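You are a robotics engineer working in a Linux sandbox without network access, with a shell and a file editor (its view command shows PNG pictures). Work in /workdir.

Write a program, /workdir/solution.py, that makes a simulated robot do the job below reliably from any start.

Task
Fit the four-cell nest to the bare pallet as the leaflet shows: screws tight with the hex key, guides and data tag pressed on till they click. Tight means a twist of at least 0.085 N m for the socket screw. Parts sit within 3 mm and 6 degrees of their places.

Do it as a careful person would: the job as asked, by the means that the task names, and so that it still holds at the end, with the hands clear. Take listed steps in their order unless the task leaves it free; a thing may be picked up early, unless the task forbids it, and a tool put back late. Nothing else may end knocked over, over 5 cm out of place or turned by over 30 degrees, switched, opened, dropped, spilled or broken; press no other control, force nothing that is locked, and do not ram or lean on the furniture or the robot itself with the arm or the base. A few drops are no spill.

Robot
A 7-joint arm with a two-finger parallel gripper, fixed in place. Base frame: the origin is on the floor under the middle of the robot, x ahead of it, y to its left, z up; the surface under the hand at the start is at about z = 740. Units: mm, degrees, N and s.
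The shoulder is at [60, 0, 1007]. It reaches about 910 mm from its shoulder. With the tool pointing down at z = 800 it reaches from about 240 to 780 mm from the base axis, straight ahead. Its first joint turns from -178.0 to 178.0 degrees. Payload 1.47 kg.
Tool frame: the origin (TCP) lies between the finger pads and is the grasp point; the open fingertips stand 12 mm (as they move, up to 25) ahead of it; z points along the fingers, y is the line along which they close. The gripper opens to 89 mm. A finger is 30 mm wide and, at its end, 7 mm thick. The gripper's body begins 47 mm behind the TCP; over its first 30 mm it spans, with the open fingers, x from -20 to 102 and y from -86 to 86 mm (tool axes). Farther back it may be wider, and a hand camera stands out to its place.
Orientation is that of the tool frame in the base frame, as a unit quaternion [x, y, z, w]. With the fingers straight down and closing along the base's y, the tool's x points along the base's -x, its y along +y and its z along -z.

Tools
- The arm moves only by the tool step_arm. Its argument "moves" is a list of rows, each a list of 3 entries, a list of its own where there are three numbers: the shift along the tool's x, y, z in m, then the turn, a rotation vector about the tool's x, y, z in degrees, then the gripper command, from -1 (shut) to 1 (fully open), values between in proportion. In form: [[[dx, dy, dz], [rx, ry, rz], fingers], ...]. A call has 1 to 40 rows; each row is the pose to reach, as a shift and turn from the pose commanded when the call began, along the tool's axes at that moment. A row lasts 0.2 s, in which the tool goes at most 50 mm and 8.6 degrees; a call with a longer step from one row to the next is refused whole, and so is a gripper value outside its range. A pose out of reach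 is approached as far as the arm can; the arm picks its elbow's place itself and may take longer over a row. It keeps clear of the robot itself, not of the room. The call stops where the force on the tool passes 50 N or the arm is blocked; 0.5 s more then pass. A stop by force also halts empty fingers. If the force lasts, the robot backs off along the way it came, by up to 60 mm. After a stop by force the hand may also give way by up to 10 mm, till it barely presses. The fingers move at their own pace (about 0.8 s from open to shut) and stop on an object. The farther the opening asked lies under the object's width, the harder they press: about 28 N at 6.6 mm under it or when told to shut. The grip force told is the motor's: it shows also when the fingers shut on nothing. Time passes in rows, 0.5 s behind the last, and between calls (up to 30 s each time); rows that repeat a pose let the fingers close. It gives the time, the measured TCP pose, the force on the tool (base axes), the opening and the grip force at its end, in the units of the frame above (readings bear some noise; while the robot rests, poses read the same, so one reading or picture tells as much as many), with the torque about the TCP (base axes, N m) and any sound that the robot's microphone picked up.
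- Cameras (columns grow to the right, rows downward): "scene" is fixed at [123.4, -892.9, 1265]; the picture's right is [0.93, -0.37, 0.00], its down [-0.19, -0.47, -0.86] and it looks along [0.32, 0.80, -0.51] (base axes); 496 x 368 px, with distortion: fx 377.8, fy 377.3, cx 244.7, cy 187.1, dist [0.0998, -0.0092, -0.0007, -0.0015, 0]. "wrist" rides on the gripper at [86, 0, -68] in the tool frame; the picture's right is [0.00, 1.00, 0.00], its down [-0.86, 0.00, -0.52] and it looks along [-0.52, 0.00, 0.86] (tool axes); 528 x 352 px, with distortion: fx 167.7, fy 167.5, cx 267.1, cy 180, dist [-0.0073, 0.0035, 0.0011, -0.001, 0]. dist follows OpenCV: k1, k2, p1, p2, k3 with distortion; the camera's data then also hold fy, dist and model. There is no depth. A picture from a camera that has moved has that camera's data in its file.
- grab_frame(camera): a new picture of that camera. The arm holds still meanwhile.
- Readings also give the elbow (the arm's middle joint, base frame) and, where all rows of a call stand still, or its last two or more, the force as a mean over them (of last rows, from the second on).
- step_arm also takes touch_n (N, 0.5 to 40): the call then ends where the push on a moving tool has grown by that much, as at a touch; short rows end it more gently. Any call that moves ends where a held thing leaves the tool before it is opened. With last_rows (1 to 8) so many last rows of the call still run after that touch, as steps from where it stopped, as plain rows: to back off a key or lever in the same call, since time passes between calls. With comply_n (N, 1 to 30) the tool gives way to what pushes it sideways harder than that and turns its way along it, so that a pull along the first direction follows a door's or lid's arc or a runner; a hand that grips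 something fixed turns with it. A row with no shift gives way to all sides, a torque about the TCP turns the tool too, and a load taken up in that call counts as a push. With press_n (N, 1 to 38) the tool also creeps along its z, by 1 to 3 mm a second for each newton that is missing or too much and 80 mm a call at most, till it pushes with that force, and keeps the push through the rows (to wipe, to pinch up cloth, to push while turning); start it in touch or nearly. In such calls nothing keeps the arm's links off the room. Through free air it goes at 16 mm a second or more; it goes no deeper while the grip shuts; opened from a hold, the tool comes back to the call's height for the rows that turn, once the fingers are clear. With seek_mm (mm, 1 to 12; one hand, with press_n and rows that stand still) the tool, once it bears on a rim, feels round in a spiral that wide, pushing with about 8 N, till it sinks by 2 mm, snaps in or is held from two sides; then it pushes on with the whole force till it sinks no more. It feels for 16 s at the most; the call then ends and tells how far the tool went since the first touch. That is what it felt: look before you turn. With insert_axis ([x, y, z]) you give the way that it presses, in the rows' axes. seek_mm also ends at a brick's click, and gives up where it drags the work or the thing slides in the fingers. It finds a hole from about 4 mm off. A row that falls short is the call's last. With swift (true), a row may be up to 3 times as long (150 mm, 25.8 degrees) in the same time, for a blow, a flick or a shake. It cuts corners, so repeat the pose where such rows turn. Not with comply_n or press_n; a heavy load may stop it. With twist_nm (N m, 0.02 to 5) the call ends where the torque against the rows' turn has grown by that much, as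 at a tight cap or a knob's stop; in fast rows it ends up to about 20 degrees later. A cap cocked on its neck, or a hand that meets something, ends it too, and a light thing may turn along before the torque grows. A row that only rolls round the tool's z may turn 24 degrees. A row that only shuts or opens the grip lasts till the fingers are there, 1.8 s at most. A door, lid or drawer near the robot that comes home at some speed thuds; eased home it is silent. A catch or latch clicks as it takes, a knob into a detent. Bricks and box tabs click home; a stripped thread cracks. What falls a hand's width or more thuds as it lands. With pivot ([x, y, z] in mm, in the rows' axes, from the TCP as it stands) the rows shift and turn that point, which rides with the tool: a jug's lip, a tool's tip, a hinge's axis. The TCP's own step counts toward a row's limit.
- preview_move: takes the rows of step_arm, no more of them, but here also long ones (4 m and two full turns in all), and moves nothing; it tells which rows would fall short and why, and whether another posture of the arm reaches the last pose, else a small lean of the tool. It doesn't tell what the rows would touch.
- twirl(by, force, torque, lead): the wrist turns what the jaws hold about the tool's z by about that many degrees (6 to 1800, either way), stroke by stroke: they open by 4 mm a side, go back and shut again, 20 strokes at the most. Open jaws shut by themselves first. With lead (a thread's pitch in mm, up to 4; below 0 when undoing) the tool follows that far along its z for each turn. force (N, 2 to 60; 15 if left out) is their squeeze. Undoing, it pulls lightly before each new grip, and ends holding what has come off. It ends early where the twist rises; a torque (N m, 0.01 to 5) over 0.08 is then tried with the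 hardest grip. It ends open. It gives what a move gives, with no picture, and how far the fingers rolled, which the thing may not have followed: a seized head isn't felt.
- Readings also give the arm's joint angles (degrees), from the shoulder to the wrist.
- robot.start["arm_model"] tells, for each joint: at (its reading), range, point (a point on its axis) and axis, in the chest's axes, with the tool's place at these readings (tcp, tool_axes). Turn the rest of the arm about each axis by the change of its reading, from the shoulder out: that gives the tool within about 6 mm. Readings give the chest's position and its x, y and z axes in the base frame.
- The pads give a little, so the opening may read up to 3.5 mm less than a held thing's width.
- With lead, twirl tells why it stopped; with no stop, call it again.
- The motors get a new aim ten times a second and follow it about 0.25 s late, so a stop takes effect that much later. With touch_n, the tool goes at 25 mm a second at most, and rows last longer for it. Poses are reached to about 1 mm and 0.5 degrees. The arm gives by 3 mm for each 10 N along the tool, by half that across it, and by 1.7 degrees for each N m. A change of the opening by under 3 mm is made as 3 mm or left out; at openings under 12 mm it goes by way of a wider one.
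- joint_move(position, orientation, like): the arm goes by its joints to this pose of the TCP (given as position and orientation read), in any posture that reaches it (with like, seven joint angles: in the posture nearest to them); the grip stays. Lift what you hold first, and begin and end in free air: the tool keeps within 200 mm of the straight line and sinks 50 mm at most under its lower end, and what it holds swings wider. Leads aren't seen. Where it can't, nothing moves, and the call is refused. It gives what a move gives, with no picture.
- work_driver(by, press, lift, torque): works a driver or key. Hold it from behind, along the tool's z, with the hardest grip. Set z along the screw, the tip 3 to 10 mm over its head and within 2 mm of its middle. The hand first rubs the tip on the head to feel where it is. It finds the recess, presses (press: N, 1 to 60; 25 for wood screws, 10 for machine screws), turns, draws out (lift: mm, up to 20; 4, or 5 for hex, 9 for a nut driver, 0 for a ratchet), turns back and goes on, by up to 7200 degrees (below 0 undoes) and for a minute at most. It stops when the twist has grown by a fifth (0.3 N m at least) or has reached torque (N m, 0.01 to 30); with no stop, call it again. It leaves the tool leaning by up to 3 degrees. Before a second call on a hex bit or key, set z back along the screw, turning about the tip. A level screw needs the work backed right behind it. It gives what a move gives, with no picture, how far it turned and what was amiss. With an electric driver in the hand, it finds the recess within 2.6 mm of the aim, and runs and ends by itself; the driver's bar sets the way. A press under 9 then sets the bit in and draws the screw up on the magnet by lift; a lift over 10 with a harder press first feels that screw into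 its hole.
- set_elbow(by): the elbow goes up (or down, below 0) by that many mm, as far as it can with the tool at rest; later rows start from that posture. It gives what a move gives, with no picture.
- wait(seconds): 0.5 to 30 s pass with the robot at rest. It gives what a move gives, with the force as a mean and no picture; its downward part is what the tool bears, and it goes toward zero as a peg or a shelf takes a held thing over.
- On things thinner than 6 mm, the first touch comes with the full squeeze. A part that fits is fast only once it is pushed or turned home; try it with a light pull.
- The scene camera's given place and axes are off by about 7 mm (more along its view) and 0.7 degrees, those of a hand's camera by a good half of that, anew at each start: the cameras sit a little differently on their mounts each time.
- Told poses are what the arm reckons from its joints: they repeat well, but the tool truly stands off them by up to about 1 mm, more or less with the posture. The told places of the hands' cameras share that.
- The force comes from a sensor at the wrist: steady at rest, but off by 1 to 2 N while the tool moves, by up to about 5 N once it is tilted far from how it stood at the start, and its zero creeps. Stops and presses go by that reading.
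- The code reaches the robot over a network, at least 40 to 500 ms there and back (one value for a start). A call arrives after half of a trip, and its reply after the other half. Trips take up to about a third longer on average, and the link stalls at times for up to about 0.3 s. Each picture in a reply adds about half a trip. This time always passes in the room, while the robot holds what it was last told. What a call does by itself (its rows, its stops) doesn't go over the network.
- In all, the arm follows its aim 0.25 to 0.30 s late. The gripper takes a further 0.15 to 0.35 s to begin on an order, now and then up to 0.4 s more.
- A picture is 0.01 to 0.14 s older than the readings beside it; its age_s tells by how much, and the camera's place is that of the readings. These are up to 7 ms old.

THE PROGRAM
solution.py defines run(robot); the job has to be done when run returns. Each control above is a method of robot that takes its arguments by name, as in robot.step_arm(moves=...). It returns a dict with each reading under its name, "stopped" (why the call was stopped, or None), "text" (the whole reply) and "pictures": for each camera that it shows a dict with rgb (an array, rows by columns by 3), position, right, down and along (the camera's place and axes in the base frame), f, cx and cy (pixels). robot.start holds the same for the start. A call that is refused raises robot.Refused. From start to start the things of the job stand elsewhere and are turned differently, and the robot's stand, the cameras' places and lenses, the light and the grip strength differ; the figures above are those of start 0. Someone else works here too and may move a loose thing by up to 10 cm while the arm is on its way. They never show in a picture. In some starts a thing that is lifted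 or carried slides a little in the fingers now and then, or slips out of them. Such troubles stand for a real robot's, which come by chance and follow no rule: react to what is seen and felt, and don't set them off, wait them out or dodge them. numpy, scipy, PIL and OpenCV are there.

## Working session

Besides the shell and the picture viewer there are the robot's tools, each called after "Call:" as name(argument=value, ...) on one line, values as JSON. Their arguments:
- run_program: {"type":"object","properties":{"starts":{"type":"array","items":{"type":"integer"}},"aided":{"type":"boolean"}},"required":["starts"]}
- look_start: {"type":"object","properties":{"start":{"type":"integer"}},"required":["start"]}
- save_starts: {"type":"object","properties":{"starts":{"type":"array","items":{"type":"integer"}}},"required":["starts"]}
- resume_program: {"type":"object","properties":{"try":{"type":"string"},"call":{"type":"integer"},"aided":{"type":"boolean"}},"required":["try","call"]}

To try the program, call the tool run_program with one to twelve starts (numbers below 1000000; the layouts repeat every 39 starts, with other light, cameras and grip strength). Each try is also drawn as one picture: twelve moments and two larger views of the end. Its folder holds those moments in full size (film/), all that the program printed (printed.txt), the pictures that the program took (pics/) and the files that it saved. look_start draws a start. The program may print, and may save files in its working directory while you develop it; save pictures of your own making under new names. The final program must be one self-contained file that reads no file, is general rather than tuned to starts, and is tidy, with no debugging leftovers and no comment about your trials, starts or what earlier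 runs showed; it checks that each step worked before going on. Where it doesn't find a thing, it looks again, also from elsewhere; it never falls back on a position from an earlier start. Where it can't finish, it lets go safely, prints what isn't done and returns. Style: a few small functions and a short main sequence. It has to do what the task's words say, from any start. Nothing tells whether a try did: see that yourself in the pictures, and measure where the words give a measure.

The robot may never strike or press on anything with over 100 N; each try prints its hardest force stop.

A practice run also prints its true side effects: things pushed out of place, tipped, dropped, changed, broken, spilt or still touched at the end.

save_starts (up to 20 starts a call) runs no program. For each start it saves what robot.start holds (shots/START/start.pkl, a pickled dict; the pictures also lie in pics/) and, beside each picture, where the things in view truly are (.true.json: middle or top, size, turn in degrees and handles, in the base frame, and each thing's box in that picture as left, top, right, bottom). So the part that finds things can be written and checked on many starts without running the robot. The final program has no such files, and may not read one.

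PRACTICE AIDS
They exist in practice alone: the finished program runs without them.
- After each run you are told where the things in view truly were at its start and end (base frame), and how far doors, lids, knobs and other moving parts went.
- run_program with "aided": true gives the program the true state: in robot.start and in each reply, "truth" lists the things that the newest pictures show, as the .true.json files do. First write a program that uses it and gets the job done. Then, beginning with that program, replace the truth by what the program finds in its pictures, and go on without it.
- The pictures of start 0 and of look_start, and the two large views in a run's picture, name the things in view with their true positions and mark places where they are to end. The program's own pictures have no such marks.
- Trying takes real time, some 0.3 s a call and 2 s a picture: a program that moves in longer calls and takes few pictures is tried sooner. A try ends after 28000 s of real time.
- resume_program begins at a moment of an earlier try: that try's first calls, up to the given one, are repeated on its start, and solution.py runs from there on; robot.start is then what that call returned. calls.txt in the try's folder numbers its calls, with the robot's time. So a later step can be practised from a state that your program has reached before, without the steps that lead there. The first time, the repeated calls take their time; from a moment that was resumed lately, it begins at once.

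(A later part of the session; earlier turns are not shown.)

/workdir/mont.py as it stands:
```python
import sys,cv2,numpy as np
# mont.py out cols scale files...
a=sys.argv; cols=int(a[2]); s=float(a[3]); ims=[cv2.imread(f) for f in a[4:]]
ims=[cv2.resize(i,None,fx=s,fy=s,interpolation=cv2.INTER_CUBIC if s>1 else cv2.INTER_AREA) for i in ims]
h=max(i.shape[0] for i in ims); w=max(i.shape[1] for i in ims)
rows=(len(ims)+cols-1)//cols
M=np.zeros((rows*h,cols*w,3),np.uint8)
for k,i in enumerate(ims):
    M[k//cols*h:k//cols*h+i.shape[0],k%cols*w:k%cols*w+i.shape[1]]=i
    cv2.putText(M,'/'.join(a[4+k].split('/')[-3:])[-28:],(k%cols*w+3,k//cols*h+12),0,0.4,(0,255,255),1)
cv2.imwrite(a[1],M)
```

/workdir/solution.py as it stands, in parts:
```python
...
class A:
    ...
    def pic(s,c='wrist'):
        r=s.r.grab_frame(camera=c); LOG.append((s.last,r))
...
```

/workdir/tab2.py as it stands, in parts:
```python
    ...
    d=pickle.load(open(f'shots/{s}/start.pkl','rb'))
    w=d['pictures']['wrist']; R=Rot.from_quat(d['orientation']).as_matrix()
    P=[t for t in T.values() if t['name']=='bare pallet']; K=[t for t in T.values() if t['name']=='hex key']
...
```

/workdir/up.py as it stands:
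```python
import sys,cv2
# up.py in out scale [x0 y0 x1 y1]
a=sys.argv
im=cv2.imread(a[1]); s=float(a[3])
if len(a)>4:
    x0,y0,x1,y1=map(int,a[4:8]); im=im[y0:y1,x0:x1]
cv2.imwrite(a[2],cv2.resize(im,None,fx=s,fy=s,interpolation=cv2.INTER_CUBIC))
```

```bash
cd /workdir; D=$(ls -d runs/*|tail -1); ls $D; cut -c1-520 $D/log.txt | grep -v -e ^chest -e ^elbow -e ^moment -e ^grasp_f -e ^orient
```

```text
calls.txt
film
film.png
log.pkl
log.txt
pics
printed.txt
solution.py
jm [ 500.  -95. 1000.] err [-0.1 -0.4 -0.2] [-0.11 -0.11 -0.11] [-7.9, -5.0, -4.1, 117.0, -0.5, 67.8, 168.3] [0.4, -0.1, 0.2] 88.8 None 2.6
time_s: 2.6
position: [499.9, -95.4, 999.8]
wrist_force: [0.4, -0.1, 0.2]
width: 88.8
joint angles: [-7.9, -5.0, -4.1, 117.0, -0.5, 67.8, 168.3]
{'stopped': None, 'text': 'would fall short: row 1 (row 1: the arm is stretched; short by 268.0 mm and 0.0 degrees; no clear posture reaches the last pose from here)', 'would fall short': 'row 1 (row 1: the arm is stretched; short by 268.0 mm and 0.0 degrees; no clear posture reaches the last pose from here)', 'truth': [{'name': 'nest rail', 'centre': [519.0, 174.0, 751.0], 'size': [244.0, 28.0, 22.0], 'yaw': 4.0, 'tilt': 0, 'foot_top_z': [740.0, 762.0]}, {'name': 'stop post', 'centre': [311.0, -234.0, 756.0], 'siz
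{'stopped': None, 'text': 'every row is in reach', 'every row is in reach': '', 'truth': [{'name': 'nest rail', 'centre': [519.0, 174.0, 751.0], 'size': [244.0, 28.0, 22.0], 'yaw': 4.0, 'tilt': 0, 'foot_top_z': [740.0, 762.0]}, {'name': 'stop post', 'centre': [311.0, -234.0, 756.0], 'size': [16.0, 16.0, 32.0], 'yaw': 119.0, 'tilt': 0, 'foot_top_z': [740.0, 772.0]}, {'name': 'stop post', 'centre': [311.0, -291.0, 756.0], 'size': [16.0, 16.0, 32.0], 'yaw': -89.0, 'tilt': 0, 'foot_top_z': [740.0, 772.0]}, {'name': 'ne
go [ 500.  -95. 1000.] err [-0.3 -0.4  0. ] [-0.11 -0.23 -0.11] [-8.0, -5.0, -4.1, 117.1, -0.5, 67.7, 168.3] [0.1, -0.2, -0.1] 88.8 None 4.7
go [ 500.  -94. 1000.] err [ 0.3 -0.6 -0.1] [-0.11 -0.23 -0.11] [-7.9, -5.0, -4.0, 117.1, -0.5, 67.7, 168.4] [0.3, -0.2, -0.2] 88.8 None 5.9
go [ 500.  -93. 1000.] err [-0.4  0.   0.1] [-0.11 -0.23 -0.11] [-7.9, -5.2, -3.9, 117.2, -0.5, 67.7, 168.5] [-0.3, -0.4, -0.2] 88.8 None 7.1
go [ 500.   -92.5 1000. ] err [-0.2  0.2  0.1] [-0.11 -0.23 -0.11] [-7.8, -5.1, -3.8, 117.2, -0.5, 67.7, 168.7] [-0.2, -0.4, -0.2] 88.8 None 8.3
go [ 500.  -92. 1000.] err [-0.2 -0.4  0. ] [-0.11 -0.23 -0.11] [-7.8, -5.1, -3.8, 117.2, -0.4, 67.7, 168.6] [0.0, -0.5, -0.1] 88.8 None 9.5
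go [ 500.   -91.7 1000. ] err [-0.2 -0.7  0. ] [-0.11 -0.23 -0.11] [-7.8, -5.1, -3.9, 117.2, -0.4, 67.7, 168.6] [-0.2, -0.5, 0.0] 88.8 None 10.7
go [ 500.   -91.4 1000. ] err [0.4 0.1 0. ] [-0.11 -0.23 -0.11] [-7.8, -5.1, -3.8, 117.2, -0.4, 67.7, 168.8] [-0.1, 0.1, 0.0] 88.8 None 11.9
go [ 500.  -95. 1000.] err [ 0.2  0.2 -0.2] [-0.11 -0.23 -0.23] [-8.0, -5.0, -4.0, 117.1, -0.4, 67.7, 168.3] [0.1, 0.0, -0.5] 88.8 None 13.2
go [ 500.  -95. 1000.] err [ 0.2  0.4 -0.2] [-0.11 -0.23 -0.11] [-8.0, -5.0, -4.0, 117.1, -0.5, 67.7, 168.4] [0.2, -0.1, -0.2] 88.8 None 14.3
go [ 500.  -95. 1000.] err [ 0.2  0.4 -0.2] [-0.11 -0.23 -0.11] [-8.0, -5.0, -4.0, 117.1, -0.5, 67.7, 168.4] [0.1, 0.1, -0.3] 88.8 None 15.5
jm [542. -95. 950.] err [-0.2 -0.2  0. ] [-0.11 -0.11 -0.11] [-7.6, 4.9, -3.7, 114.1, 0.3, 60.9, 168.7] [0.1, -0.2, -0.1] 88.8 None 16.9
go [ 542. -220.  890.] err [ 0.3  0.4 -0.2] [0.11 0.   0.  ] [-15.9, 16.1, -9.4, 109.9, 3.3, 54.2, 153.1] [0.0, -0.3, -0.6] 88.8 None 18.8
go [542.  30. 890.] err [-0.2  0.1  0.1] [ 0.   -0.11 -0.11] [51.7, 11.6, -50.1, 120.9, 11.3, 52.0, 175.3] [0.1, -0.1, -0.4] 88.8 None 21.5
jm [492. -45. 950.] err [-0.2  0.2 -0.2] [-0.   -0.16 -0.16] [-7.2, -5.6, 1.3, 126.1, 0.2, 59.5, 84.0] [0.2, -0.4, -0.6] 88.8 None 24.6
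go [ 492. -170.  890.] err [-0.4 -0.6  0.9] [ 0.16 -0.   -0.16] [-14.8, 4.4, -7.0, 125.1, 0.9, 50.6, 67.9] [0.2, -0.2, -0.1] 88.8 None 26.6
go [492.  80. 890.] err [-0.6  0.1 -0.8] [-0.08  0.08 -0.16] [1.8, 0.0, 8.8, 130.6, -0.2, 49.5, 100.9] [-0.1, -0.3, 0.1] 88.8 None 29.0
jm [442. -95. 950.] err [0.1 0.2 0.1] [ 0.    0.   -0.11] [-10.1, -13.4, -3.6, 133.9, -1.0, 59.5, -13.0] [0.0, 0.0, -0.2] 88.8 None 32.7
go [ 442. -220.  890.] err [0.2 1.  0.4] [-0.11  0.11 -0.11] [-16.7, 0.2, -13.1, 130.2, -0.1, 49.7, -29.7] [-0.2, -0.3, -0.3] 88.8 None 35.4
go [442.  30. 890.] err [ 0.2 -0.5 -0.2] [-0.11  0.   -0.11] [-1.3, -10.3, 5.6, 141.6, 1.3, 48.7, 3.6] [0.0, -0.7, -0.2] 88.8 None 38.7
jm [ 492. -145.  950.] err [-0.4  0.7 -0.7] [-0.08  0.24 -0.  ] [-11.3, -1.5, -7.1, 121.6, -0.3, 60.0, -108.2] [0.3, -0.1, -0.5] 88.8 None 42.9
go [ 492. -270.  890.] err [ 0.   0.3 -0.5] [0.08 0.24 0.16] [-19.6, 12.8, -13.1, 114.7, 3.5, 53.1, -124.6] [0.1, -0.3, -0.1] 88.8 None 45.0
go [492. -20. 890.] err [-0.4  0.5 -0.9] [-0.16  0.16 -0.  ] [-2.9, -1.2, 0.3, 131.9, -0.3, 49.4, -92.3] [0.5, 0.2, -0.3] 88.8 None 47.4
jm [492. -95. 950.] err [0.1 0.  0.1] [ 0.11 -0.34 -0.11] [-9.2, -4.3, -3.2, 124.7, -0.1, 59.3, -12.3] [0.0, -0.3, -0.1] 88.8 None 50.3
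go [492. -95. 920.] err [ 0.1 -0.1  0.6] [0.11 0.04 0.02] [-6.4, -14.8, -7.0, 149.9, 11.3, 20.9, -23.3] [-0.9, -0.5, -0.2] 88.8 None 52.0
go [492. -95. 920.] err [0.1 0.4 0.7] [-0.27 -0.18 -0.17] [-8.0, 17.1, -2.2, 101.4, -3.8, 85.9, -9.0] [0.8, 0.0, 0.2] 88.8 None 54.6
go [480. 174. 930.] err [ 0.2 -1.2 -0.5] [0.11 0.11 0.  ] [9.4, -0.5, 12.9, 123.9, 0.2, 56.6, 22.2] [0.3, 0.4, -0.1] 88.8 None 57.8
go [480. 174. 900.] err [0.1 0.4 0.2] [0.11 0.11 0.  ] [9.6, 1.9, 13.0, 126.4, -0.4, 51.8, 22.8] [0.2, -0.4, -0.1] 88.8 None 59.8
go [560. 174. 930.] err [-0.6  0.1 -0.2] [0.11 0.11 0.  ] [8.7, 13.4, 11.4, 106.8, -2.9, 60.2, 21.2] [0.2, -0.2, -0.3] 88.8 None 62.2
go [560. 174. 850.] err [ 0.6 -0.1  0.8] [0.11 0.11 0.  ] [9.2, 19.6, 10.7, 112.2, -4.6, 48.7, 22.3] [0.2, -0.1, -0.5] 88.8 None 64.2
go [400. 174. 930.] err [-0.3 -0.1  0.2] [ 0.11 -0.23  0.  ] [12.0, -15.0, 14.4, 138.4, 4.4, 56.0, 23.5] [-0.1, -0.3, -0.7] 88.8 None 66.2
go [400. 174. 850.] err [0.9 0.2 0.8] [0.   0.23 0.11] [11.6, -5.9, 15.5, 144.4, 2.5, 41.5, 25.1] [0.2, -0.2, -0.4] 88.8 None 67.4
go [ 380. -420.  930.] err [0.5 0.8 0.3] [0.11 0.11 0.  ] [-24.2, 14.9, -31.2, 106.9, 8.7, 60.7, -58.8] [-0.2, -0.1, -0.3] 88.8 None 72.2
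go [ 380. -420.  920.] err [ 0.  -0.2  0.2] [0.11 0.11 0.  ] [-24.4, 15.6, -31.0, 107.7, 9.3, 59.3, -59.2] [0.1, 0.1, -0.3] 88.8 None 74.2
go [ 300. -420.  930.] err [ 0.8  0.9 -0.1] [ 0.11 -0.    0.11] [-26.7, 5.8, -34.5, 117.6, 3.9, 57.8, -63.2] [0.1, 0.0, -0.4] 88.8 None 75.8
go [ 300. -420.  880.] err [-0.3 -0.8  0.1] [0.11 0.11 0.  ] [-27.7, 10.6, -33.8, 121.1, 7.5, 50.5, -65.8] [0.2, -0.6, -0.5] 88.8 None 77.0
go [ 400. -485.  930.] err [-0.2  0.  -0.2] [0.23 0.23 0.  ] [-31.7, 28.4, -29.5, 88.7, 14.6, 67.1, -64.0] [-0.3, -0.2, -0.9] 88.8 None 78.8
go [ 400. -485.  920.] err [0.3 0.2 0.1] [0.11 0.11 0.  ] [-31.7, 28.8, -29.3, 89.8, 15.0, 65.5, -64.2] [-0.5, 0.0, -0.1] 88.8 None 80.0
go [250. -96. 930.] err [-0.7 -0.4 -0.3] [-0.11  0.11  0.  ] [-17.6, -56.2, -8.2, 164.7, -7.3, 71.4, -19.9] [-0.2, -0.3, -0.2] 88.8 None 83.4
go [250. -96. 830.] err [-0.6  0.3  0.4] [0.23 0.23 0.  ] [-18.9, -44.6, -11.0, 176.8, -10.3, 48.0, -19.8] [0.1, -0.4, -0.3] 88.8 None 84.8
go [250.   8. 930.] err [-0.5  0.4 -0.1] [0.   0.11 0.11] [-3.1, -63.1, 4.8, 167.3, 4.4, 75.7, -2.0] [0.1, -0.3, -0.4] 88.8 None 86.9
go [250.   8. 830.] err [-0.7 -0.2 -0.4] [0.11 0.23 0.  ] [-1.7, -53.8, 6.2, 181.0, 6.4, 53.1, -1.9] [0.0, -0.3, -0.7] 88.8 None 88.5
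go [ 250. -260.  930.] err [ 0.1 -0.4 -0.1] [0.23 0.11 0.  ] [-28.1, -29.2, -24.1, 148.3, -13.3, 59.6, -42.5] [0.2, 0.3, -0.1] 88.8 None 91.2
go [ 250. -260.  830.] err [-0.8 -0.1  0.5] [0.11 0.11 0.  ] [-26.6, -16.2, -29.0, 157.0, -12.7, 38.1, -44.5] [-0.3, -0.5, 0.0] 88.8 None 92.7
go [ 260. -380.  930.] err [0.2 0.  0.3] [0.23 0.11 0.  ] [-26.0, -6.2, -35.4, 128.8, -4.3, 56.5, -58.8] [0.4, -0.3, -0.1] 88.8 None 94.7
go [ 260. -380.  830.] err [-0.3 -0.3  0.2] [0.23 0.23 0.  ] [-26.5, 6.3, -35.8, 135.7, 5.7, 39.5, -66.5] [-0.2, 0.0, -0.2] 88.8 None 96.1
go [ 492. -200.  930.] err [-0.5 -0.7  0.4] [0.11 0.11 0.  ] [-7.2, 3.6, -18.1, 119.1, 1.4, 57.5, -26.0] [-0.2, 0.0, -0.4] 88.8 None 99.5
go [ 492. -200.  810.] err [ 0.  -0.2  0.1] [0. 0. 0.] [-8.5, 15.6, -16.5, 126.4, 7.0, 38.9, -30.0] [0.0, 0.1, -0.6] 0.0 None 102.2
go [ 492. -200.  810.] err [ 0.  -0.1  0.1] [0. 0. 0.] [-8.5, 15.6, -16.5, 126.4, 7.0, 38.9, -30.0] [0.3, 0.1, -0.6] 0.0 None 103.5
go [ 492. -200.  790.] err [-0.2  0.1  4.4] [0.11 0.11 0.  ] [-8.9, 17.6, -15.9, 126.8, 8.1, 36.6, -30.7] [-0.4, 0.0, 0.2] 0.0 stopped in row 19: the force on the tool changed by as much as was asked; the commanded pose now lies on the row's line, as far along as the tool got 108.3
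time_s: 108.3
position: [491.8, -199.9, 794.4]
wrist_force: [-0.4, 0.0, 0.2]
width: 0.0
joint angles: [-8.9, 17.6, -15.9, 126.8, 8.1, 36.6, -30.7]
joints allow a turn about the tool's z of: [240.0, -190.0]
stopped in row 19: the force on the tool changed by as much as was asked; the commanded pose now lies on the row's line, as far along as the tool got
go [ 491.8 -199.9  794.4] err [0.1 0.  0. ] [ 0.11 -0.    0.  ] [-8.9, 17.6, -15.9, 126.8, 8.1, 36.6, -30.7] [-0.1, -0.2, -0.2] 0.0 None 109.6
go [ 491.8 -199.9  814.4] err [ 0.1  0.  -0.3] [0. 0. 0.] [-8.5, 15.1, -16.5, 126.4, 6.7, 39.3, -29.8] [-0.2, -0.2, -0.7] 0.0 None 110.7
go [ 492. -200.  790.] err [-0.2 -0.1  4.4] [0.11 0.11 0.  ] [-9.1, 17.6, -15.8, 126.8, 8.0, 36.6, -30.7] [-0.8, 0.4, 0.2] 0.0 stopped in row 3: the force on the tool changed by as much as was asked; the commanded pose now lies on the row's line, as far along as the tool got 112.7
go [ 491.8 -200.1  814.4] err [-0.4  0.5 -0.7] [-0.11 -0.46  0.11] [-8.6, 14.7, -16.4, 127.0, 6.7, 38.7, -29.7] [0.3, -0.6, -0.3] 0.0 None 113.8
```

```bash
cd /workdir; cat > dv.py <<'E'
import numpy as np, cv2, pickle, json
from scipy.spatial.transform import Rotation as Rot
from scipy.optimize import least_squares
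def T_(p=(0,0,0),R=np.eye(3)):
    T=np.eye(4); T[:3,:3]=R; T[:3,3]=p; return T
def delta(x): return T_(x[:3],Rot.from_rotvec(x[3:6],degrees=True).as_matrix())
class V:
    def __init__(s,pic):
        s.rgb=pic['rgb']; R=np.array([pic['right'],pic['down'],pic['along']]).T
        s.told=T_(pic['position'],Rot.from_matrix(R).as_matrix()); s.T=s.told
        s.K=np.array([[pic['f'],0,pic['cx']],[0,pic['fy'],pic['cy']],[0,0,1]]); s.d=np.array(pic['dist'],float)
    def proj(s,P,T=None):
        T=s.T if T is None else T
        c=(np.asarray(P,float)-T[:3,3])@T[:3,:3]; z=np.maximum(c[...,2],1e-3); x=c[...,0]/z;y=c[...,1]/z
        x=np.clip(x,-3,3);y=np.clip(y,-3,3)
        k1,k2,p1,p2,k3=s.d; r=x*x+y*y; g=1+r*(k1+r*(k2+r*k3))
        return np.stack([(x*g+2*p1*x*y+p2*(r+2*x*x))*s.K[0,0]+s.K[0,2],(y*g+p1*(r+2*y*y)+2*p2*x*y)*s.K[1,1]+s.K[1,2]],-1)
    def ortho(s,F,u,v,z=0):
        U,W=np.meshgrid(u,v); P=np.stack([U,W,U*0+z],-1)@F[:3,:3].T+F[:3,3]
        m=s.proj(P).astype(np.float32); return cv2.remap(s.rgb,m[...,0],m[...,1],cv2.INTER_CUBIC)
def save(n,rgb): cv2.imwrite(n,rgb[...,::-1])
E
cat > t1.py <<'E'
from dv import *
L=pickle.load(open('runs/006_start0/log.pkl','rb'))
print(L[0][1].keys(), L[0][1]['text'])
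Vs=[V(r['pictures']['wrist']) for _,r in L]
F=T_([492,-95,770],Rot.from_euler('z',-90,degrees=True).as_matrix())
u=np.arange(-260,480,.5); v=np.arange(140,-140,-.5)
im=np.vstack([Vs[i].ortho(F,u,v) for i in (0,7)])
for k in range(-200,480,50): cv2.putText(im,'|%d'%k,(int((k+260)*2),20),0,.4,(255,0,0))
for k in range(-100,140,50): cv2.putText(im,'_%d'%k,(0,int((140-k)*2)),0,.4,(255,0,0))
save('v/a.png',im)
M=[np.linalg.inv(T_(s['position'],Rot.from_quat(s['orientation']).as_matrix()))@w.told for (s,_),w in zip(L,Vs)]
print(np.mean([m[:3,3] for m in M],0),np.std([m[:3,3] for m in M],0),Rot.from_matrix([m[:3,:3] for m in M]).mean().as_matrix())
E
python3 t1.py
```

```text
dict_keys(['stopped', 'text', 'taken', 'truth', 'pictures']) taken
[ 8.63751549e+01 -7.20174133e-02 -6.84744666e+01] [0.42238376 0.32983175 0.36788901] [[-8.73002240e-04 -8.56110814e-01 -5.16791556e-01]
 [ 9.99999618e-01 -7.68688902e-04 -4.15871782e-04]
 [-4.12196038e-05 -5.16791721e-01  8.56111158e-01]]
```

View /workdir/v/a.png

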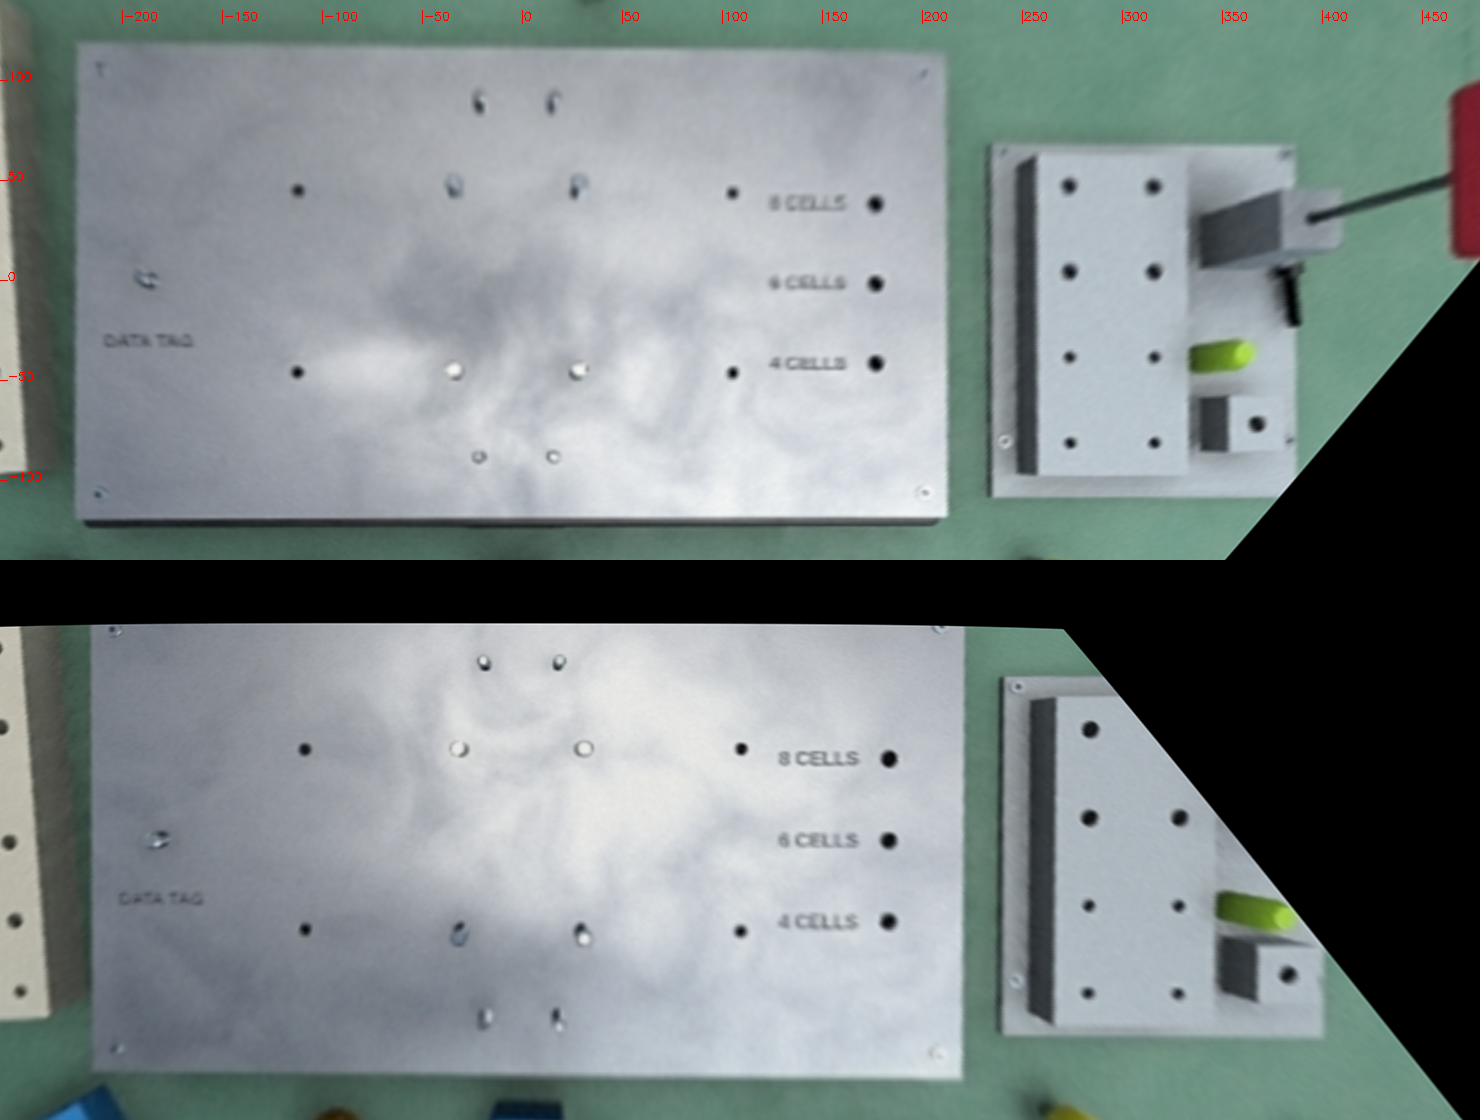

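```bash
cd /workdir; cat >> dv.py <<'E'
def hole(v,F,uv,z,rad,search=7):
    """dark dot near uv in plane z of frame F -> pixel"""
    res=.25; h=search+rad+4; g=np.arange(-h,h+res/2,res)
    px=v.proj(np.array([[uv[0]+a,uv[1]+b,z] for a in(-h,h) for b in(-h,h)])@F[:3,:3].T+F[:3,3])
    if px.min()<0 or px[:,0].max()>527 or px[:,1].max()>351: return None
    im=v.ortho(F,uv[0]+g,uv[1]+g,z).astype(np.float32).mean(2)
    b=cv2.GaussianBlur(im,(0,0),rad*.5/res); k=int((rad+4)/res); j,i=np.unravel_index(b[k:-k,k:-k].argmin(),b[k:-k,k:-k].shape)
    c=np.array([g[i+k],g[j+k]]); X,Y=np.meshgrid(g,g)
    for _ in range(3):
        r=np.hypot(X-c[0],Y-c[1]); ring=(r>rad+2.5)&(r<rad+4)
        A=np.stack([X*0+1,X,Y],-1); bg=A@np.linalg.lstsq(A[ring],im[ring],rcond=None)[0]
        d=1-im/bg; top=np.percentile(d[r<rad],80)
        if top<.3 or d[ring].std()>.06: return None
        w=np.clip((d/top-.15)/.6,0,1)*(r<rad+2.5); c=np.array([(w*X).sum(),(w*Y).sum()])/w.sum()
    return v.proj(F[:3,:3]@[uv[0]+c[0],uv[1]+c[1],z]+F[:3,3]), np.sqrt(w.sum()*res*res/np.pi)
E
cat > t2.py <<'E'
from dv import *
import re
np.set_printoptions(precision=2,suppress=True,linewidth=150)
L=pickle.load(open('runs/006_start0/log.pkl','rb'))
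Vs=[V(r['pictures']['wrist']) for _,r in L]
F=T_([492,-95,770],Rot.from_euler('z',-90,degrees=True).as_matrix())
H=np.array([[-109,45,0],[109,45,0],[-109,-45,0],[109,-45,0],[182,40,0],[182,0,0],[182,-40,0]]+[[u,v,-10] for u in(287,332) for v in(54,10,-36,-80)],float)
rad=[3]*4+[4]*3+[4,4,3.3,3.3]*2
tcp=[T_(s['position'],Rot.from_quat(s['orientation']).as_matrix()) for s,_ in L]
M=[np.linalg.inv(t)@w.told for t,w in zip(tcp,Vs)]
Mt=T_(np.mean([m[:3,3] for m in M],0),Rot.from_matrix([m[:3,:3] for m in M]).mean().as_matrix())
x=np.zeros(6)
for it in range(3):
    obs=[]
    for i,v in enumerate(Vs):
        v.T=v.told@delta(x[:6])
        for j,h in enumerate(H):
            o=hole(v,F,h[:2],h[2],rad[j],7 if it==0 else 3)
            if o is not None: obs.append((i,j,o[0],o[1]))
    def res(x,src=None):
        P=x[6:].reshape(-1,3)@F[:3,:3].T+F[:3,3]; D=delta(x[:6])
        return np.concatenate([Vs[i].proj(P[j],(Vs[i].told if src is None else src[i])@D)-p for i,j,p,_ in obs]+[(x[6:]-H.ravel())*.001])
    r=least_squares(res,np.r_[x[:6],H.ravel()],loss='soft_l1',f_scale=.3); x=r.x; H=x[6:].reshape(-1,3)
    print(len(obs),x[:6],np.sqrt(np.mean(r.fun[:2*len(obs)]**2)))
print(np.c_[H,[np.median([o[3] for o in obs if o[1]==j] or [0]) for j in range(len(H))]])
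src=[T_(t[:3,3]+v.told[:3,:3]@Mt[:3,:3].T@Mt[:3,3],v.told[:3,:3]) for t,v in zip(tcp,Vs)]
r2=least_squares(res,x,loss='soft_l1',f_scale=.3,args=(src,)); print('tcp',r2.x[:6],np.sqrt(np.mean(r2.fun[:2*len(obs)]**2)))
cmd=[]
for t,v in zip(tcp,Vs): cmd.append(np.round(t[:3,3]/2)*2)
for i,v in enumerate(Vs):
    o=[k for k in range(len(obs)) if obs[k][0]==i]
    Rt=v.told[:3,:3]@Mt[:3,:3].T
    print(i,len(o),tcp[i][:3,3],v.told[:3,3]-Rt@Mt[:3,3],Rot.from_matrix(Rt@tcp[i][:3,:3].T).as_rotvec(degrees=True), *( [r.fun[:2*len(obs)].reshape(-1,2)[o].mean(0),r.fun[:2*len(obs)].reshape(-1,2)[o].std(0)] if o else []))
pickle.dump((x[:6],Mt),open('cal0.pkl','wb'))
E
python3 t2.py
```

```text
174 [ 2.75 -1.45  0.98 -0.38 -0.74 -0.46] 0.1309147232625062
185 [ 2.75 -1.4   0.99 -0.37 -0.74 -0.47] 0.13385699137828674
185 [ 2.75 -1.4   0.99 -0.37 -0.74 -0.47] 0.13386058606756537
[[-108.12   44.6     1.3     3.02]
 [ 107.75   44.79    0.98    2.99]
 [-108.06  -45.26    1.06    2.97]
 [ 107.74  -45.14    1.08    2.98]
 [ 179.75   39.85    1.01    4.  ]
 [ 179.75   -0.14    1.      4.05]
 [ 179.74  -40.11    1.      4.03]
 [ 289.96   54.91  -11.19    4.16]
 [ 289.62    9.94  -10.83    4.24]
 [ 289.69  -34.98  -10.96    3.07]
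 [ 289.69  -79.9   -10.96    3.12]
 [ 335.11   54.95  -11.21    4.14]
 [ 334.58    9.98  -10.79    4.24]
 [ 334.64  -34.9   -10.88    3.08]
 [ 334.68  -79.8   -10.93    3.11]]
tcp [ 2.74 -2.27  1.64 -0.42 -0.77 -0.47] 0.27742325612510227
0 15 [499.9 -95.4 999.8] [ 499.35  -95.34 1000.27] [ 0.04 -0.11 -0.03] [0.04 0.07] [0.05 0.05]
1 14 [541.8 -95.2 950. ] [541.11 -95.33 950.02] [ 0.05 -0.08 -0.03] [0.02 0.07] [0.08 0.04]
2 14 [ 542.3 -219.6  889.8] [ 541.43 -219.98  890.12] [-0.11 -0.13 -0.04] [-0.09 -0.13] [0.08 0.08]
3 3 [541.8  30.1 890.1] [541.41  30.01 890.19] [-0.03  0.01  0.03] [-0.13 -0.  ] [0.05 0.04]
4 2 [491.8 -44.8 949.8] [491.6  -45.04 949.94] [0.07 0.1  0.03] [0.19 0.11] [0.04 0.01]
5 7 [ 491.6 -170.6  890.9] [ 491.7  -170.78  890.01] [-0.04 -0.04 -0.05] [ 0.13 -0.21] [0.07 0.06]
6 2 [491.4  80.1 889.2] [491.88  80.53 890.19] [ 0.12 -0.13  0.04] [ 0.05 -0.07] [0.01 0.03]
7 13 [442.1 -94.8 950.1] [441.99 -94.63 949.97] [-0.04  0.03 -0.01] [ 0.24 -0.05] [0.09 0.05]
8 14 [ 442.2 -219.   890.4] [ 442.16 -219.53  890.4 ] [ 0.08 -0.06 -0.01] [-0.18  0.03] [0.07 0.04]
9 3 [442.2  29.5 889.8] [442.18  29.34 889.78] [ 0.08  0.03 -0.05] [-0.06 -0.05] [0.06 0.05]
10 13 [ 491.6 -144.3  949.3] [ 491.53 -144.53  949.6 ] [ 0.03 -0.09  0.02] [0.17 0.06] [0.06 0.06]
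11 13 [ 492.  -269.7  889.5] [ 491.4  -269.71  889.37] [-0.11 -0.1  -0.16] [0.13 0.05] [0.08 0.06]
12 13 [491.6 -19.5 889.1] [491.63 -19.59 889.47] [ 0.07 -0.05  0.06] [0.15 0.07] [0.07 0.12]
13 13 [492.1 -95.1 920.6] [492.11 -94.89 920.41] [-0.03  0.04  0.04] [-0.11 -0.04] [0.08 0.06]
14 10 [492.1 -94.6 920.7] [491.33 -94.51 920.23] [0.07 0.06 0.04] [-0.04  0.  ] [0.08 0.07]
15 2 [480.1 174.4 900.2] [480.13 173.81 900.35] [-0.03 -0.03  0.02] [-0.27  0.22] [0.02 0.1 ]
16 2 [560.6 173.9 850.8] [560.31 173.75 850.47] [-0.01 -0.02 -0.  ] [0.26 0.17] [0.1  0.04]
17 1 [400.9 174.2 850.8] [399.93 173.82 850.94] [ 0.11 -0.15 -0.09] [-0.07 -0.09] [0. 0.]
18 9 [ 380.  -420.2  920.2] [ 379.92 -420.25  920.05] [ 0.01 -0.03  0.02] [-0.02  0.01] [0.06 0.1 ]
19 2 [ 299.7 -420.8  880.1] [ 299.9  -419.93  879.88] [ 0.01 -0.01  0.  ] [-0.12  0.13] [0.05 0.03]
20 10 [ 400.3 -484.8  920.1] [ 400.1  -484.91  920.28] [ 0.04 -0.01  0.02] [ 0.11 -0.16] [0.04 0.05]
21 0 [249.4 -95.7 830.4] [249.16 -96.09 830.43] [-0.13 -0.09  0.03]
22 0 [249.3   7.8 829.6] [249.46   7.64 829.63] [-0.02 -0.09  0.  ]
23 0 [ 249.2 -260.1  830.5] [ 249.1  -260.46  829.98] [ 0.01 -0.01  0.02]
24 0 [ 259.7 -380.3  830.2] [ 259.53 -380.38  830.35] [-0.11 -0.15  0.04]
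25 10 [ 492.  -200.1  810.1] [ 492.18 -200.04  810.08] [0.07 0.04 0.03] [-0.14  0.14] [0.09 0.09]
```

```bash
cd /workdir; cat > t3.py <<'E'
from dv import *
L=pickle.load(open('runs/006_start0/log.pkl','rb'))
Vs=[V(r['pictures']['wrist']) for _,r in L]
x,Mt=pickle.load(open('cal0.pkl','rb'))
for v in Vs: v.T=v.told@delta(x)
F=T_([492-.17,-95+.2,771.05],Rot.from_euler('z',-90,degrees=True).as_matrix())
def tile(i,c,z,h=15,res=.125):
    g=np.arange(-h,h,res); im=Vs[i].ortho(F,c[0]+g,c[1]-g,z).copy(); n=len(g)
    for k in np.arange(-h,h,h/3): 
        j=int((k+h)/res); cv2.line(im,(j,0),(j,8),(255,0,0)); cv2.line(im,(0,j),(8,j),(255,0,0))
    cv2.drawMarker(im,(n//2,n//2),(255,0,0),0,10); cv2.putText(im,f'{i} {c} {z}',(10,n-6),0,.45,(255,0,0)); return im
rows=[]
for c,z,ids in (((31,45),12,(2,8,9,13,14,12)),((18,88),10,(2,8,9,13,14,12)),((-18,-88),10,(1,4,6,12,5,10)),((-180,0),8,(3,6,9,12,15,17))):
    rows.append(np.hstack([tile(i,c,z) for i in ids]))
save('v/a.png',np.vstack(rows))
def big(i,z):
    u=np.arange(210,460,.4); v=np.arange(110,-140,-.4); im=Vs[i].ortho(F,u,v,z).copy()
    for k in range(220,460,20): cv2.putText(im,'|%d'%k,(int((k-210)/.4)-1,12),0,.35,(255,0,0))
    for k in range(-120,110,20): cv2.putText(im,'_%d'%k,(0,int((110-k)/.4)),0,.35,(255,0,0))
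    cv2.putText(im,f'{i} z{z}',(60,600),0,.6,(255,0,0))
    return im
save('v/b.png',np.vstack([np.hstack([big(18,-26),big(18,-12),big(18,0)]),np.hstack([big(20,-26),big(20,-12),big(20,0)])]))
# rail holes
G=T_([519,174,763],Rot.from_euler('z',4,degrees=True).as_matrix())
for i in (15,16,17):
    out=[]
    for u in(-108,-70,-31,31,70,108):
        o=hole(Vs[i],G,(u,0),0,3.8)
        if o:
            d=cv2.undistortPoints(o[0].reshape(1,1,2),Vs[i].K,Vs[i].d).ravel(); d=Vs[i].T[:3,:3]@[*d,1]; p=Vs[i].T[:3,3]+d*(763-Vs[i].T[2,3])/d[2]
            out.append((np.round(np.linalg.inv(G)@[*p,1],2)[:2].tolist(),round(float(o[1]),2)))
    print(out)
E
python3 t3.py
```

```text
[([-108.25, -0.57], 3.13), ([-71.17, -0.68], 3.84), ([-30.34, -0.51], 3.84), ([29.72, -0.61], 4.0), ([70.71, -0.51], 4.02)]
[([-108.78, -0.26], 3.37), ([-71.45, -0.28], 3.88), ([-30.48, -0.12], 3.78), ([29.45, -0.17], 3.89), ([70.42, -0.13], 3.97), ([107.43, -0.11], 3.14)]
[([-108.68, -0.49], 3.11), ([-71.52, -0.57], 4.01), ([-30.51, -0.47], 4.07)]
```

View /workdir/v/a.png

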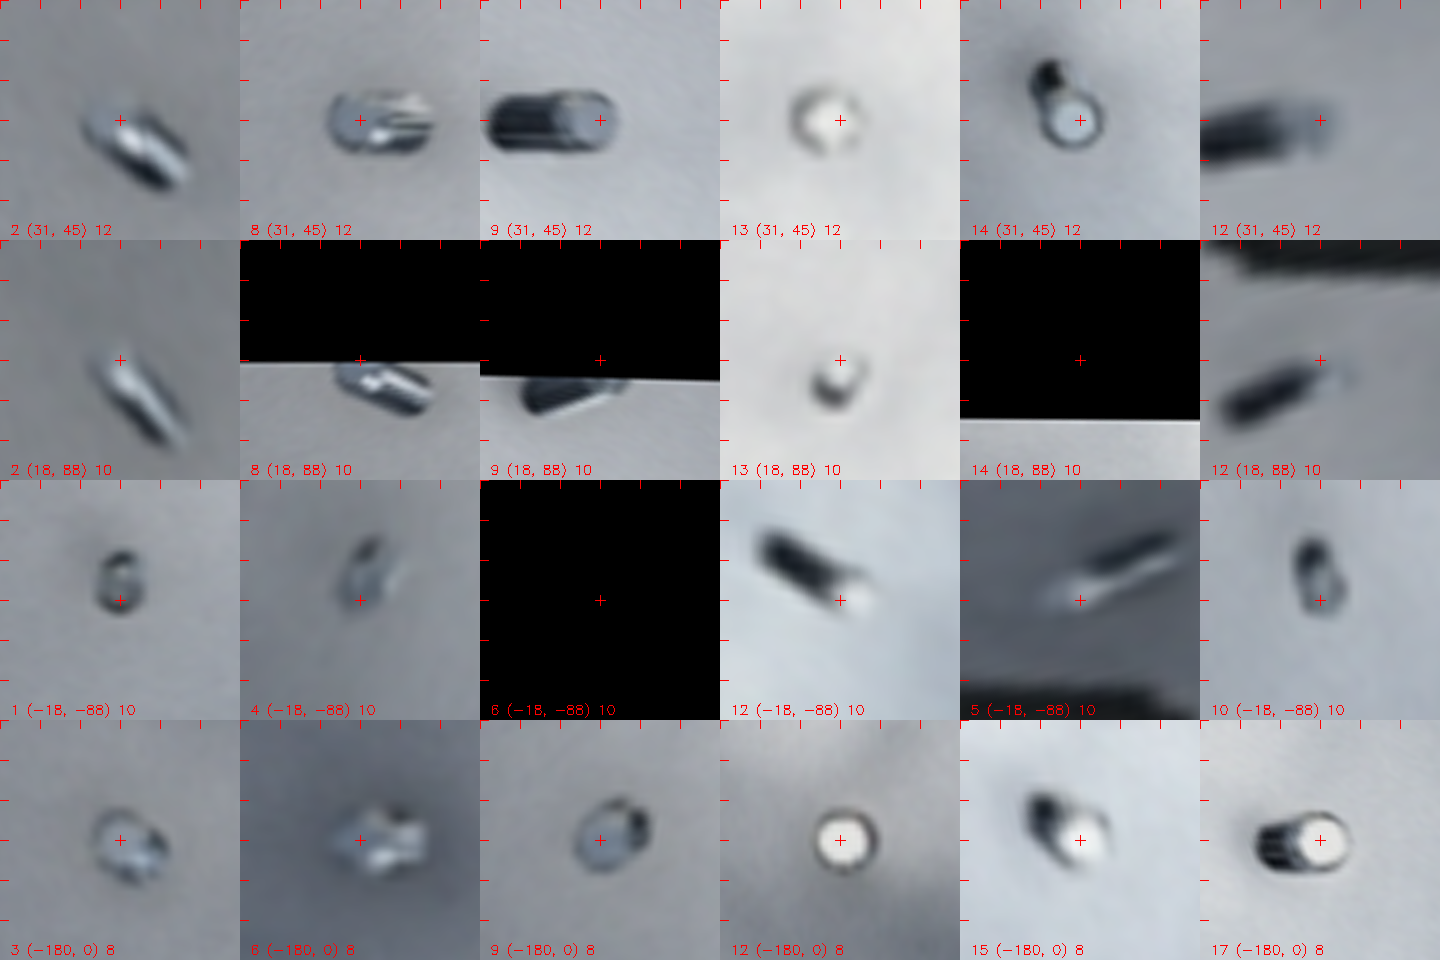

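View /workdir/v/b.png

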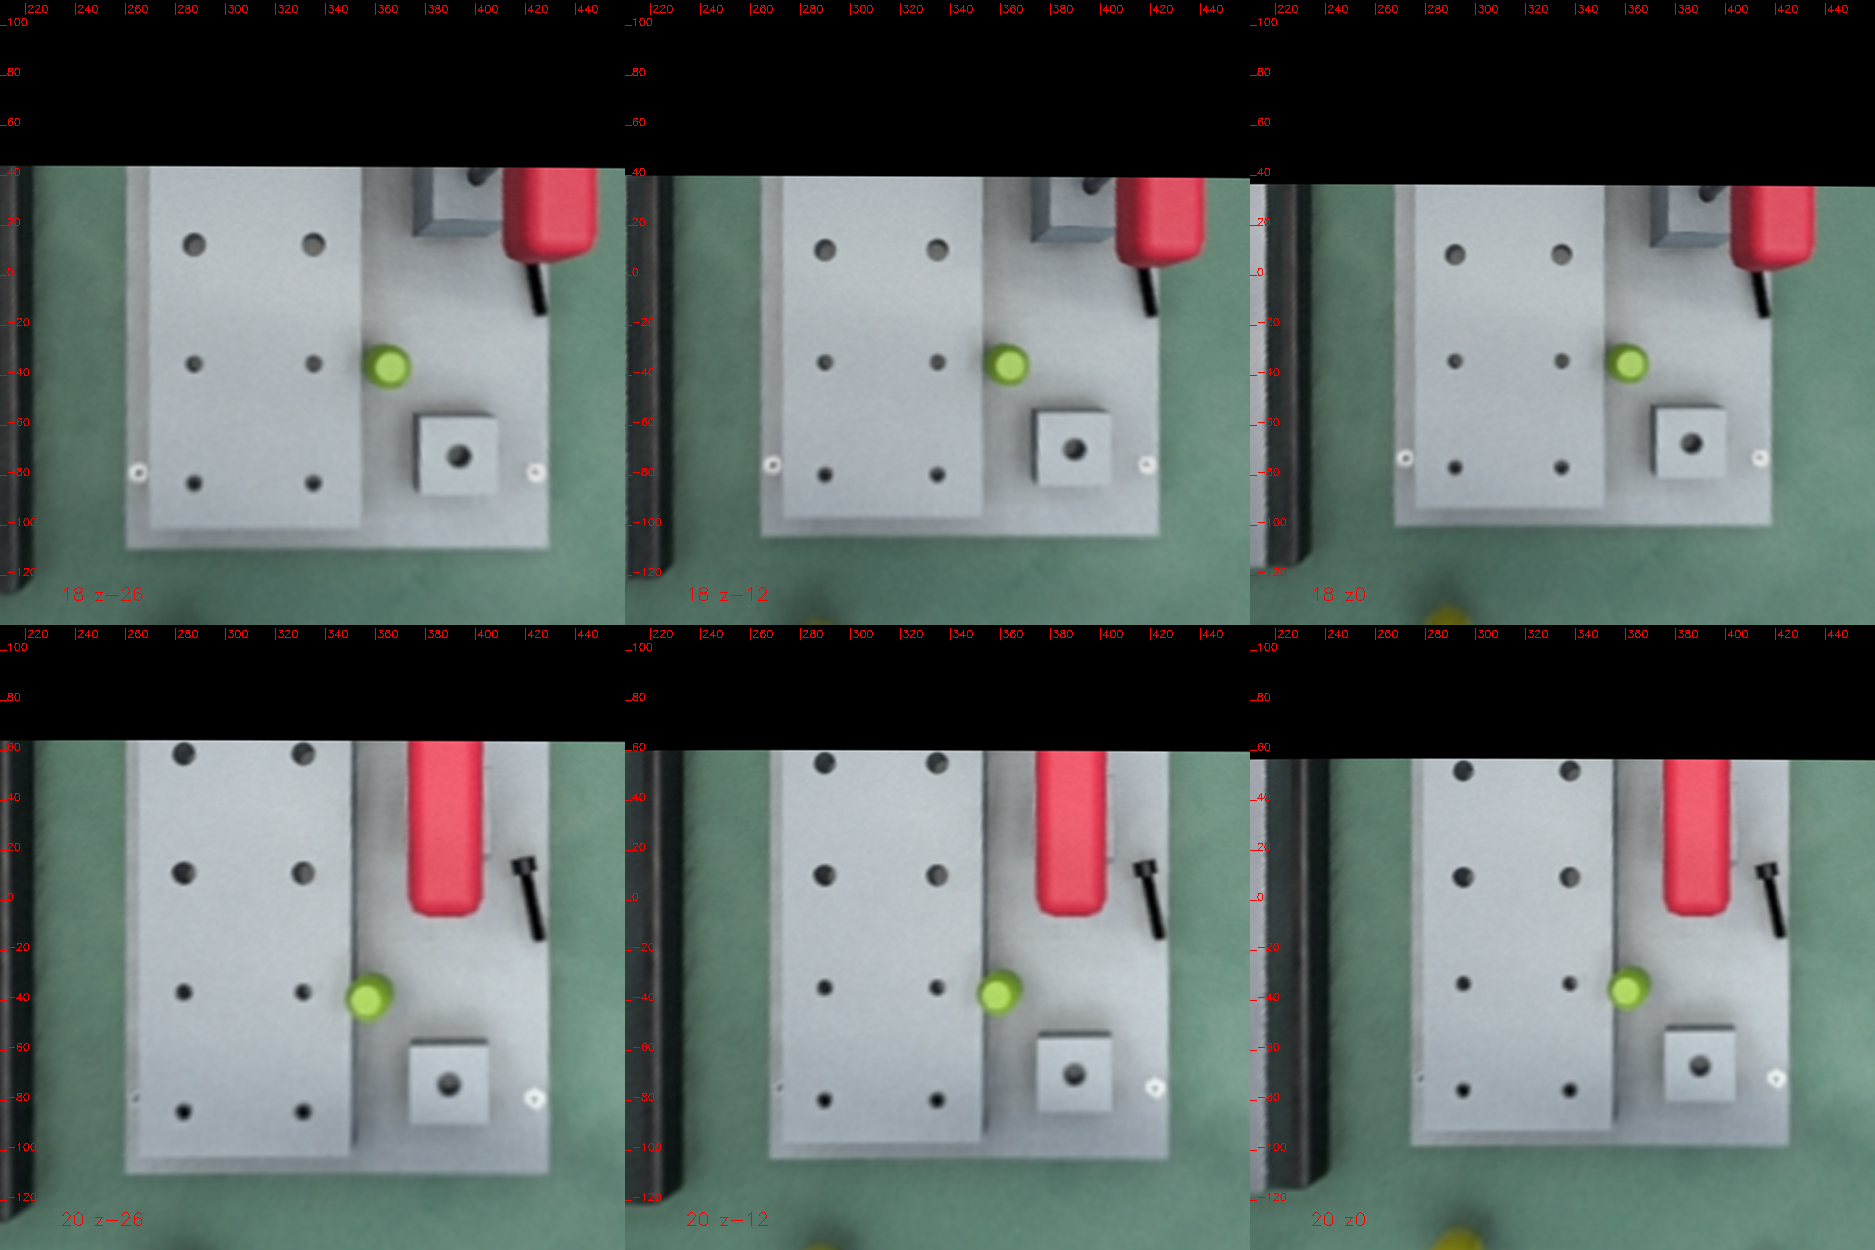

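```bash
cd /workdir
cat > exp_base.py <<'E'
import numpy as np, pickle
from scipy.spatial.transform import Rotation as Rot
np.set_printoptions(precision=2,suppress=True,linewidth=200)
def pose(r): return np.array(r['position'],float), Rot.from_quat(r['orientation']).as_matrix()
def down(yaw,pitch=0):
    # yaw: base direction of tool +x (camera side); pitch>0: camera low
    return Rot.from_euler('z',yaw-180,degrees=True).as_matrix()@Rot.from_euler('y',-pitch,degrees=True).as_matrix()@np.diag([-1.,1,-1])
LOG=[]; F=open('log.txt','w')
def say(*a): print(*a,file=F,flush=True)
def PF(u,v,z): return np.array([491.83+v,-94.8-u,770+z])
def tipz(w): return -29.9+np.sqrt(55**2-(w/2-9)**2)
class A:
    def __init__(s,robot): s.r=robot; s.last=robot.start; s.g=1; s.cmd=pose(s.last)
    def rows(s,p,R,step=45):
        p0,R0=s.cmd; d=R0.T@(np.array(p)-p0); rv=Rot.from_matrix(R0.T@R).as_rotvec(degrees=True)
        n=int(max(np.linalg.norm(d)/step,np.linalg.norm(rv)/8,1))+1
        return [[(d*i/n/1000).tolist(),(rv*i/n).tolist(),s.g] for i in range(1,n+1)]
    def note(s,tag,full=False):
        l=s.last
        extra=[x for x in l['text'].split('\n') if x.split(':')[0] not in('time_s','position','orientation','wrist_force','moment','width','grasp_force','joint angles','elbow','chest position','chest axes',"joints allow a turn about the tool's z of")]
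        if full or extra: say(tag,l['position'],'F',l['wrist_force'],'M',l['moment'],'w',l['width'],l['grasp_force'],'t',l['time_s'],[e.split('; the commanded')[0].replace('the force on the tool changed by as much as was asked','touch') for e in extra])
    def go(s,p,R=None,w=None,step=45,tag=None,**k):
        if R is None: R=s.cmd[1]
        if w is not None: s.g=w/44.45-1
        s.last=s.r.step_arm(moves=s.rows(p,R,step),**k); s.cmd=(np.array(p,float),R)
        if s.last['stopped'] or 'press_n' in k: s.cmd=(pose(s.last)[0],R)
        s.note(tag or 'go',bool(tag)); return s.last
    def up(s,d,**k): return s.go(s.cmd[0]+[0,0,d],**k)
    def grip(s,w):
        s.g=w/44.45-1; s.last=s.r.step_arm(moves=[[[0,0,0],[0,0,0],s.g]]); s.note('grip',True)
    def press(s,n,rows=5,seek=None,tag='press'):
        k={'seek_mm':seek} if seek else {}
        s.last=s.r.step_arm(moves=[[[0,0,0],[0,0,0],s.g]]*rows,press_n=n,insert_axis=(s.cmd[1].T@[0,0,-1]).tolist(),**k); s.cmd=(pose(s.last)[0],s.cmd[1]); s.note(tag,True)
    def jm(s,p,R,like):
        s.last=s.r.joint_move(position=list(map(float,p)),orientation=Rot.from_matrix(R).as_quat().tolist(),like=like); s.cmd=(np.array(p,float),R); s.note('jm')
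    def pic(s,c='wrist'):
        r=s.r.grab_frame(camera=c); LOG.append((s.last,r)); pickle.dump(LOG,open('log.pkl','wb')); return r
    def truth(s,name,near):
        T=[t for t in s.pic()['truth'] if t['name']==name]
        say('  truth',min(T,key=lambda t:np.linalg.norm(np.array(t['centre'])-near)) if T else None)
E
cat exp_base.py > solution.py; cat >> solution.py <<'E'
def run(robot):
    a=A(robot)
    a.jm(PF(-165,-60,120),down(0),[0,0,0,100,0,80,0]); a.grip(0)
    for i in range(3):
        a.go(PF(-165,-60+i*7,100-i*20)); a.note('a',True); a.last=robot.wait(seconds=.5); a.note('w',True); r=a.pic(); say(r['pictures']['wrist']['position'],r['pictures']['wrist']['along'])
    for pitch in (0,20,40,-20,-40,-55):
        a.go(PF(-165,-60,60),down(90,pitch)); a.go(PF(-165,-60,38)); a.go(PF(-165,-60,20),touch_n=2,step=2,tag=f'pitch {pitch}'); a.up(20)
    a.go(PF(-165,-60,60),down(90,0))
    for d in (3,5,6,7,8,9,10,12,14,16,19):
        a.go(PF(-165,-119-d,32)); a.go(PF(-165,-119-d,-2),touch_n=2,step=3,tag=f'thick {d}'); a.go(PF(-165,-119-d,32))
    a.go(PF(-200,-135,60),down(0,0))
    for d in (13,14.5,15.5,16.5,19,21,23):
        a.go(PF(-200,-119-d,32)); a.go(PF(-200,-119-d,-2),touch_n=2,step=3,tag=f'wide {d}'); a.go(PF(-200,-119-d,32))
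    a.up(100)
    a.jm([300,-620,1100],down(-110+90,0),[-60,0,0,100,0,80,0]); a.pic('scene'); a.grip(40); a.pic('scene'); a.pic()
    a.go([300,-620,1100],down(-110,0)); a.pic('scene'); a.grip(16); a.pic('scene'); a.pic(); a.grip(88.9); a.pic('scene')
E
```

```text
(no output)
```

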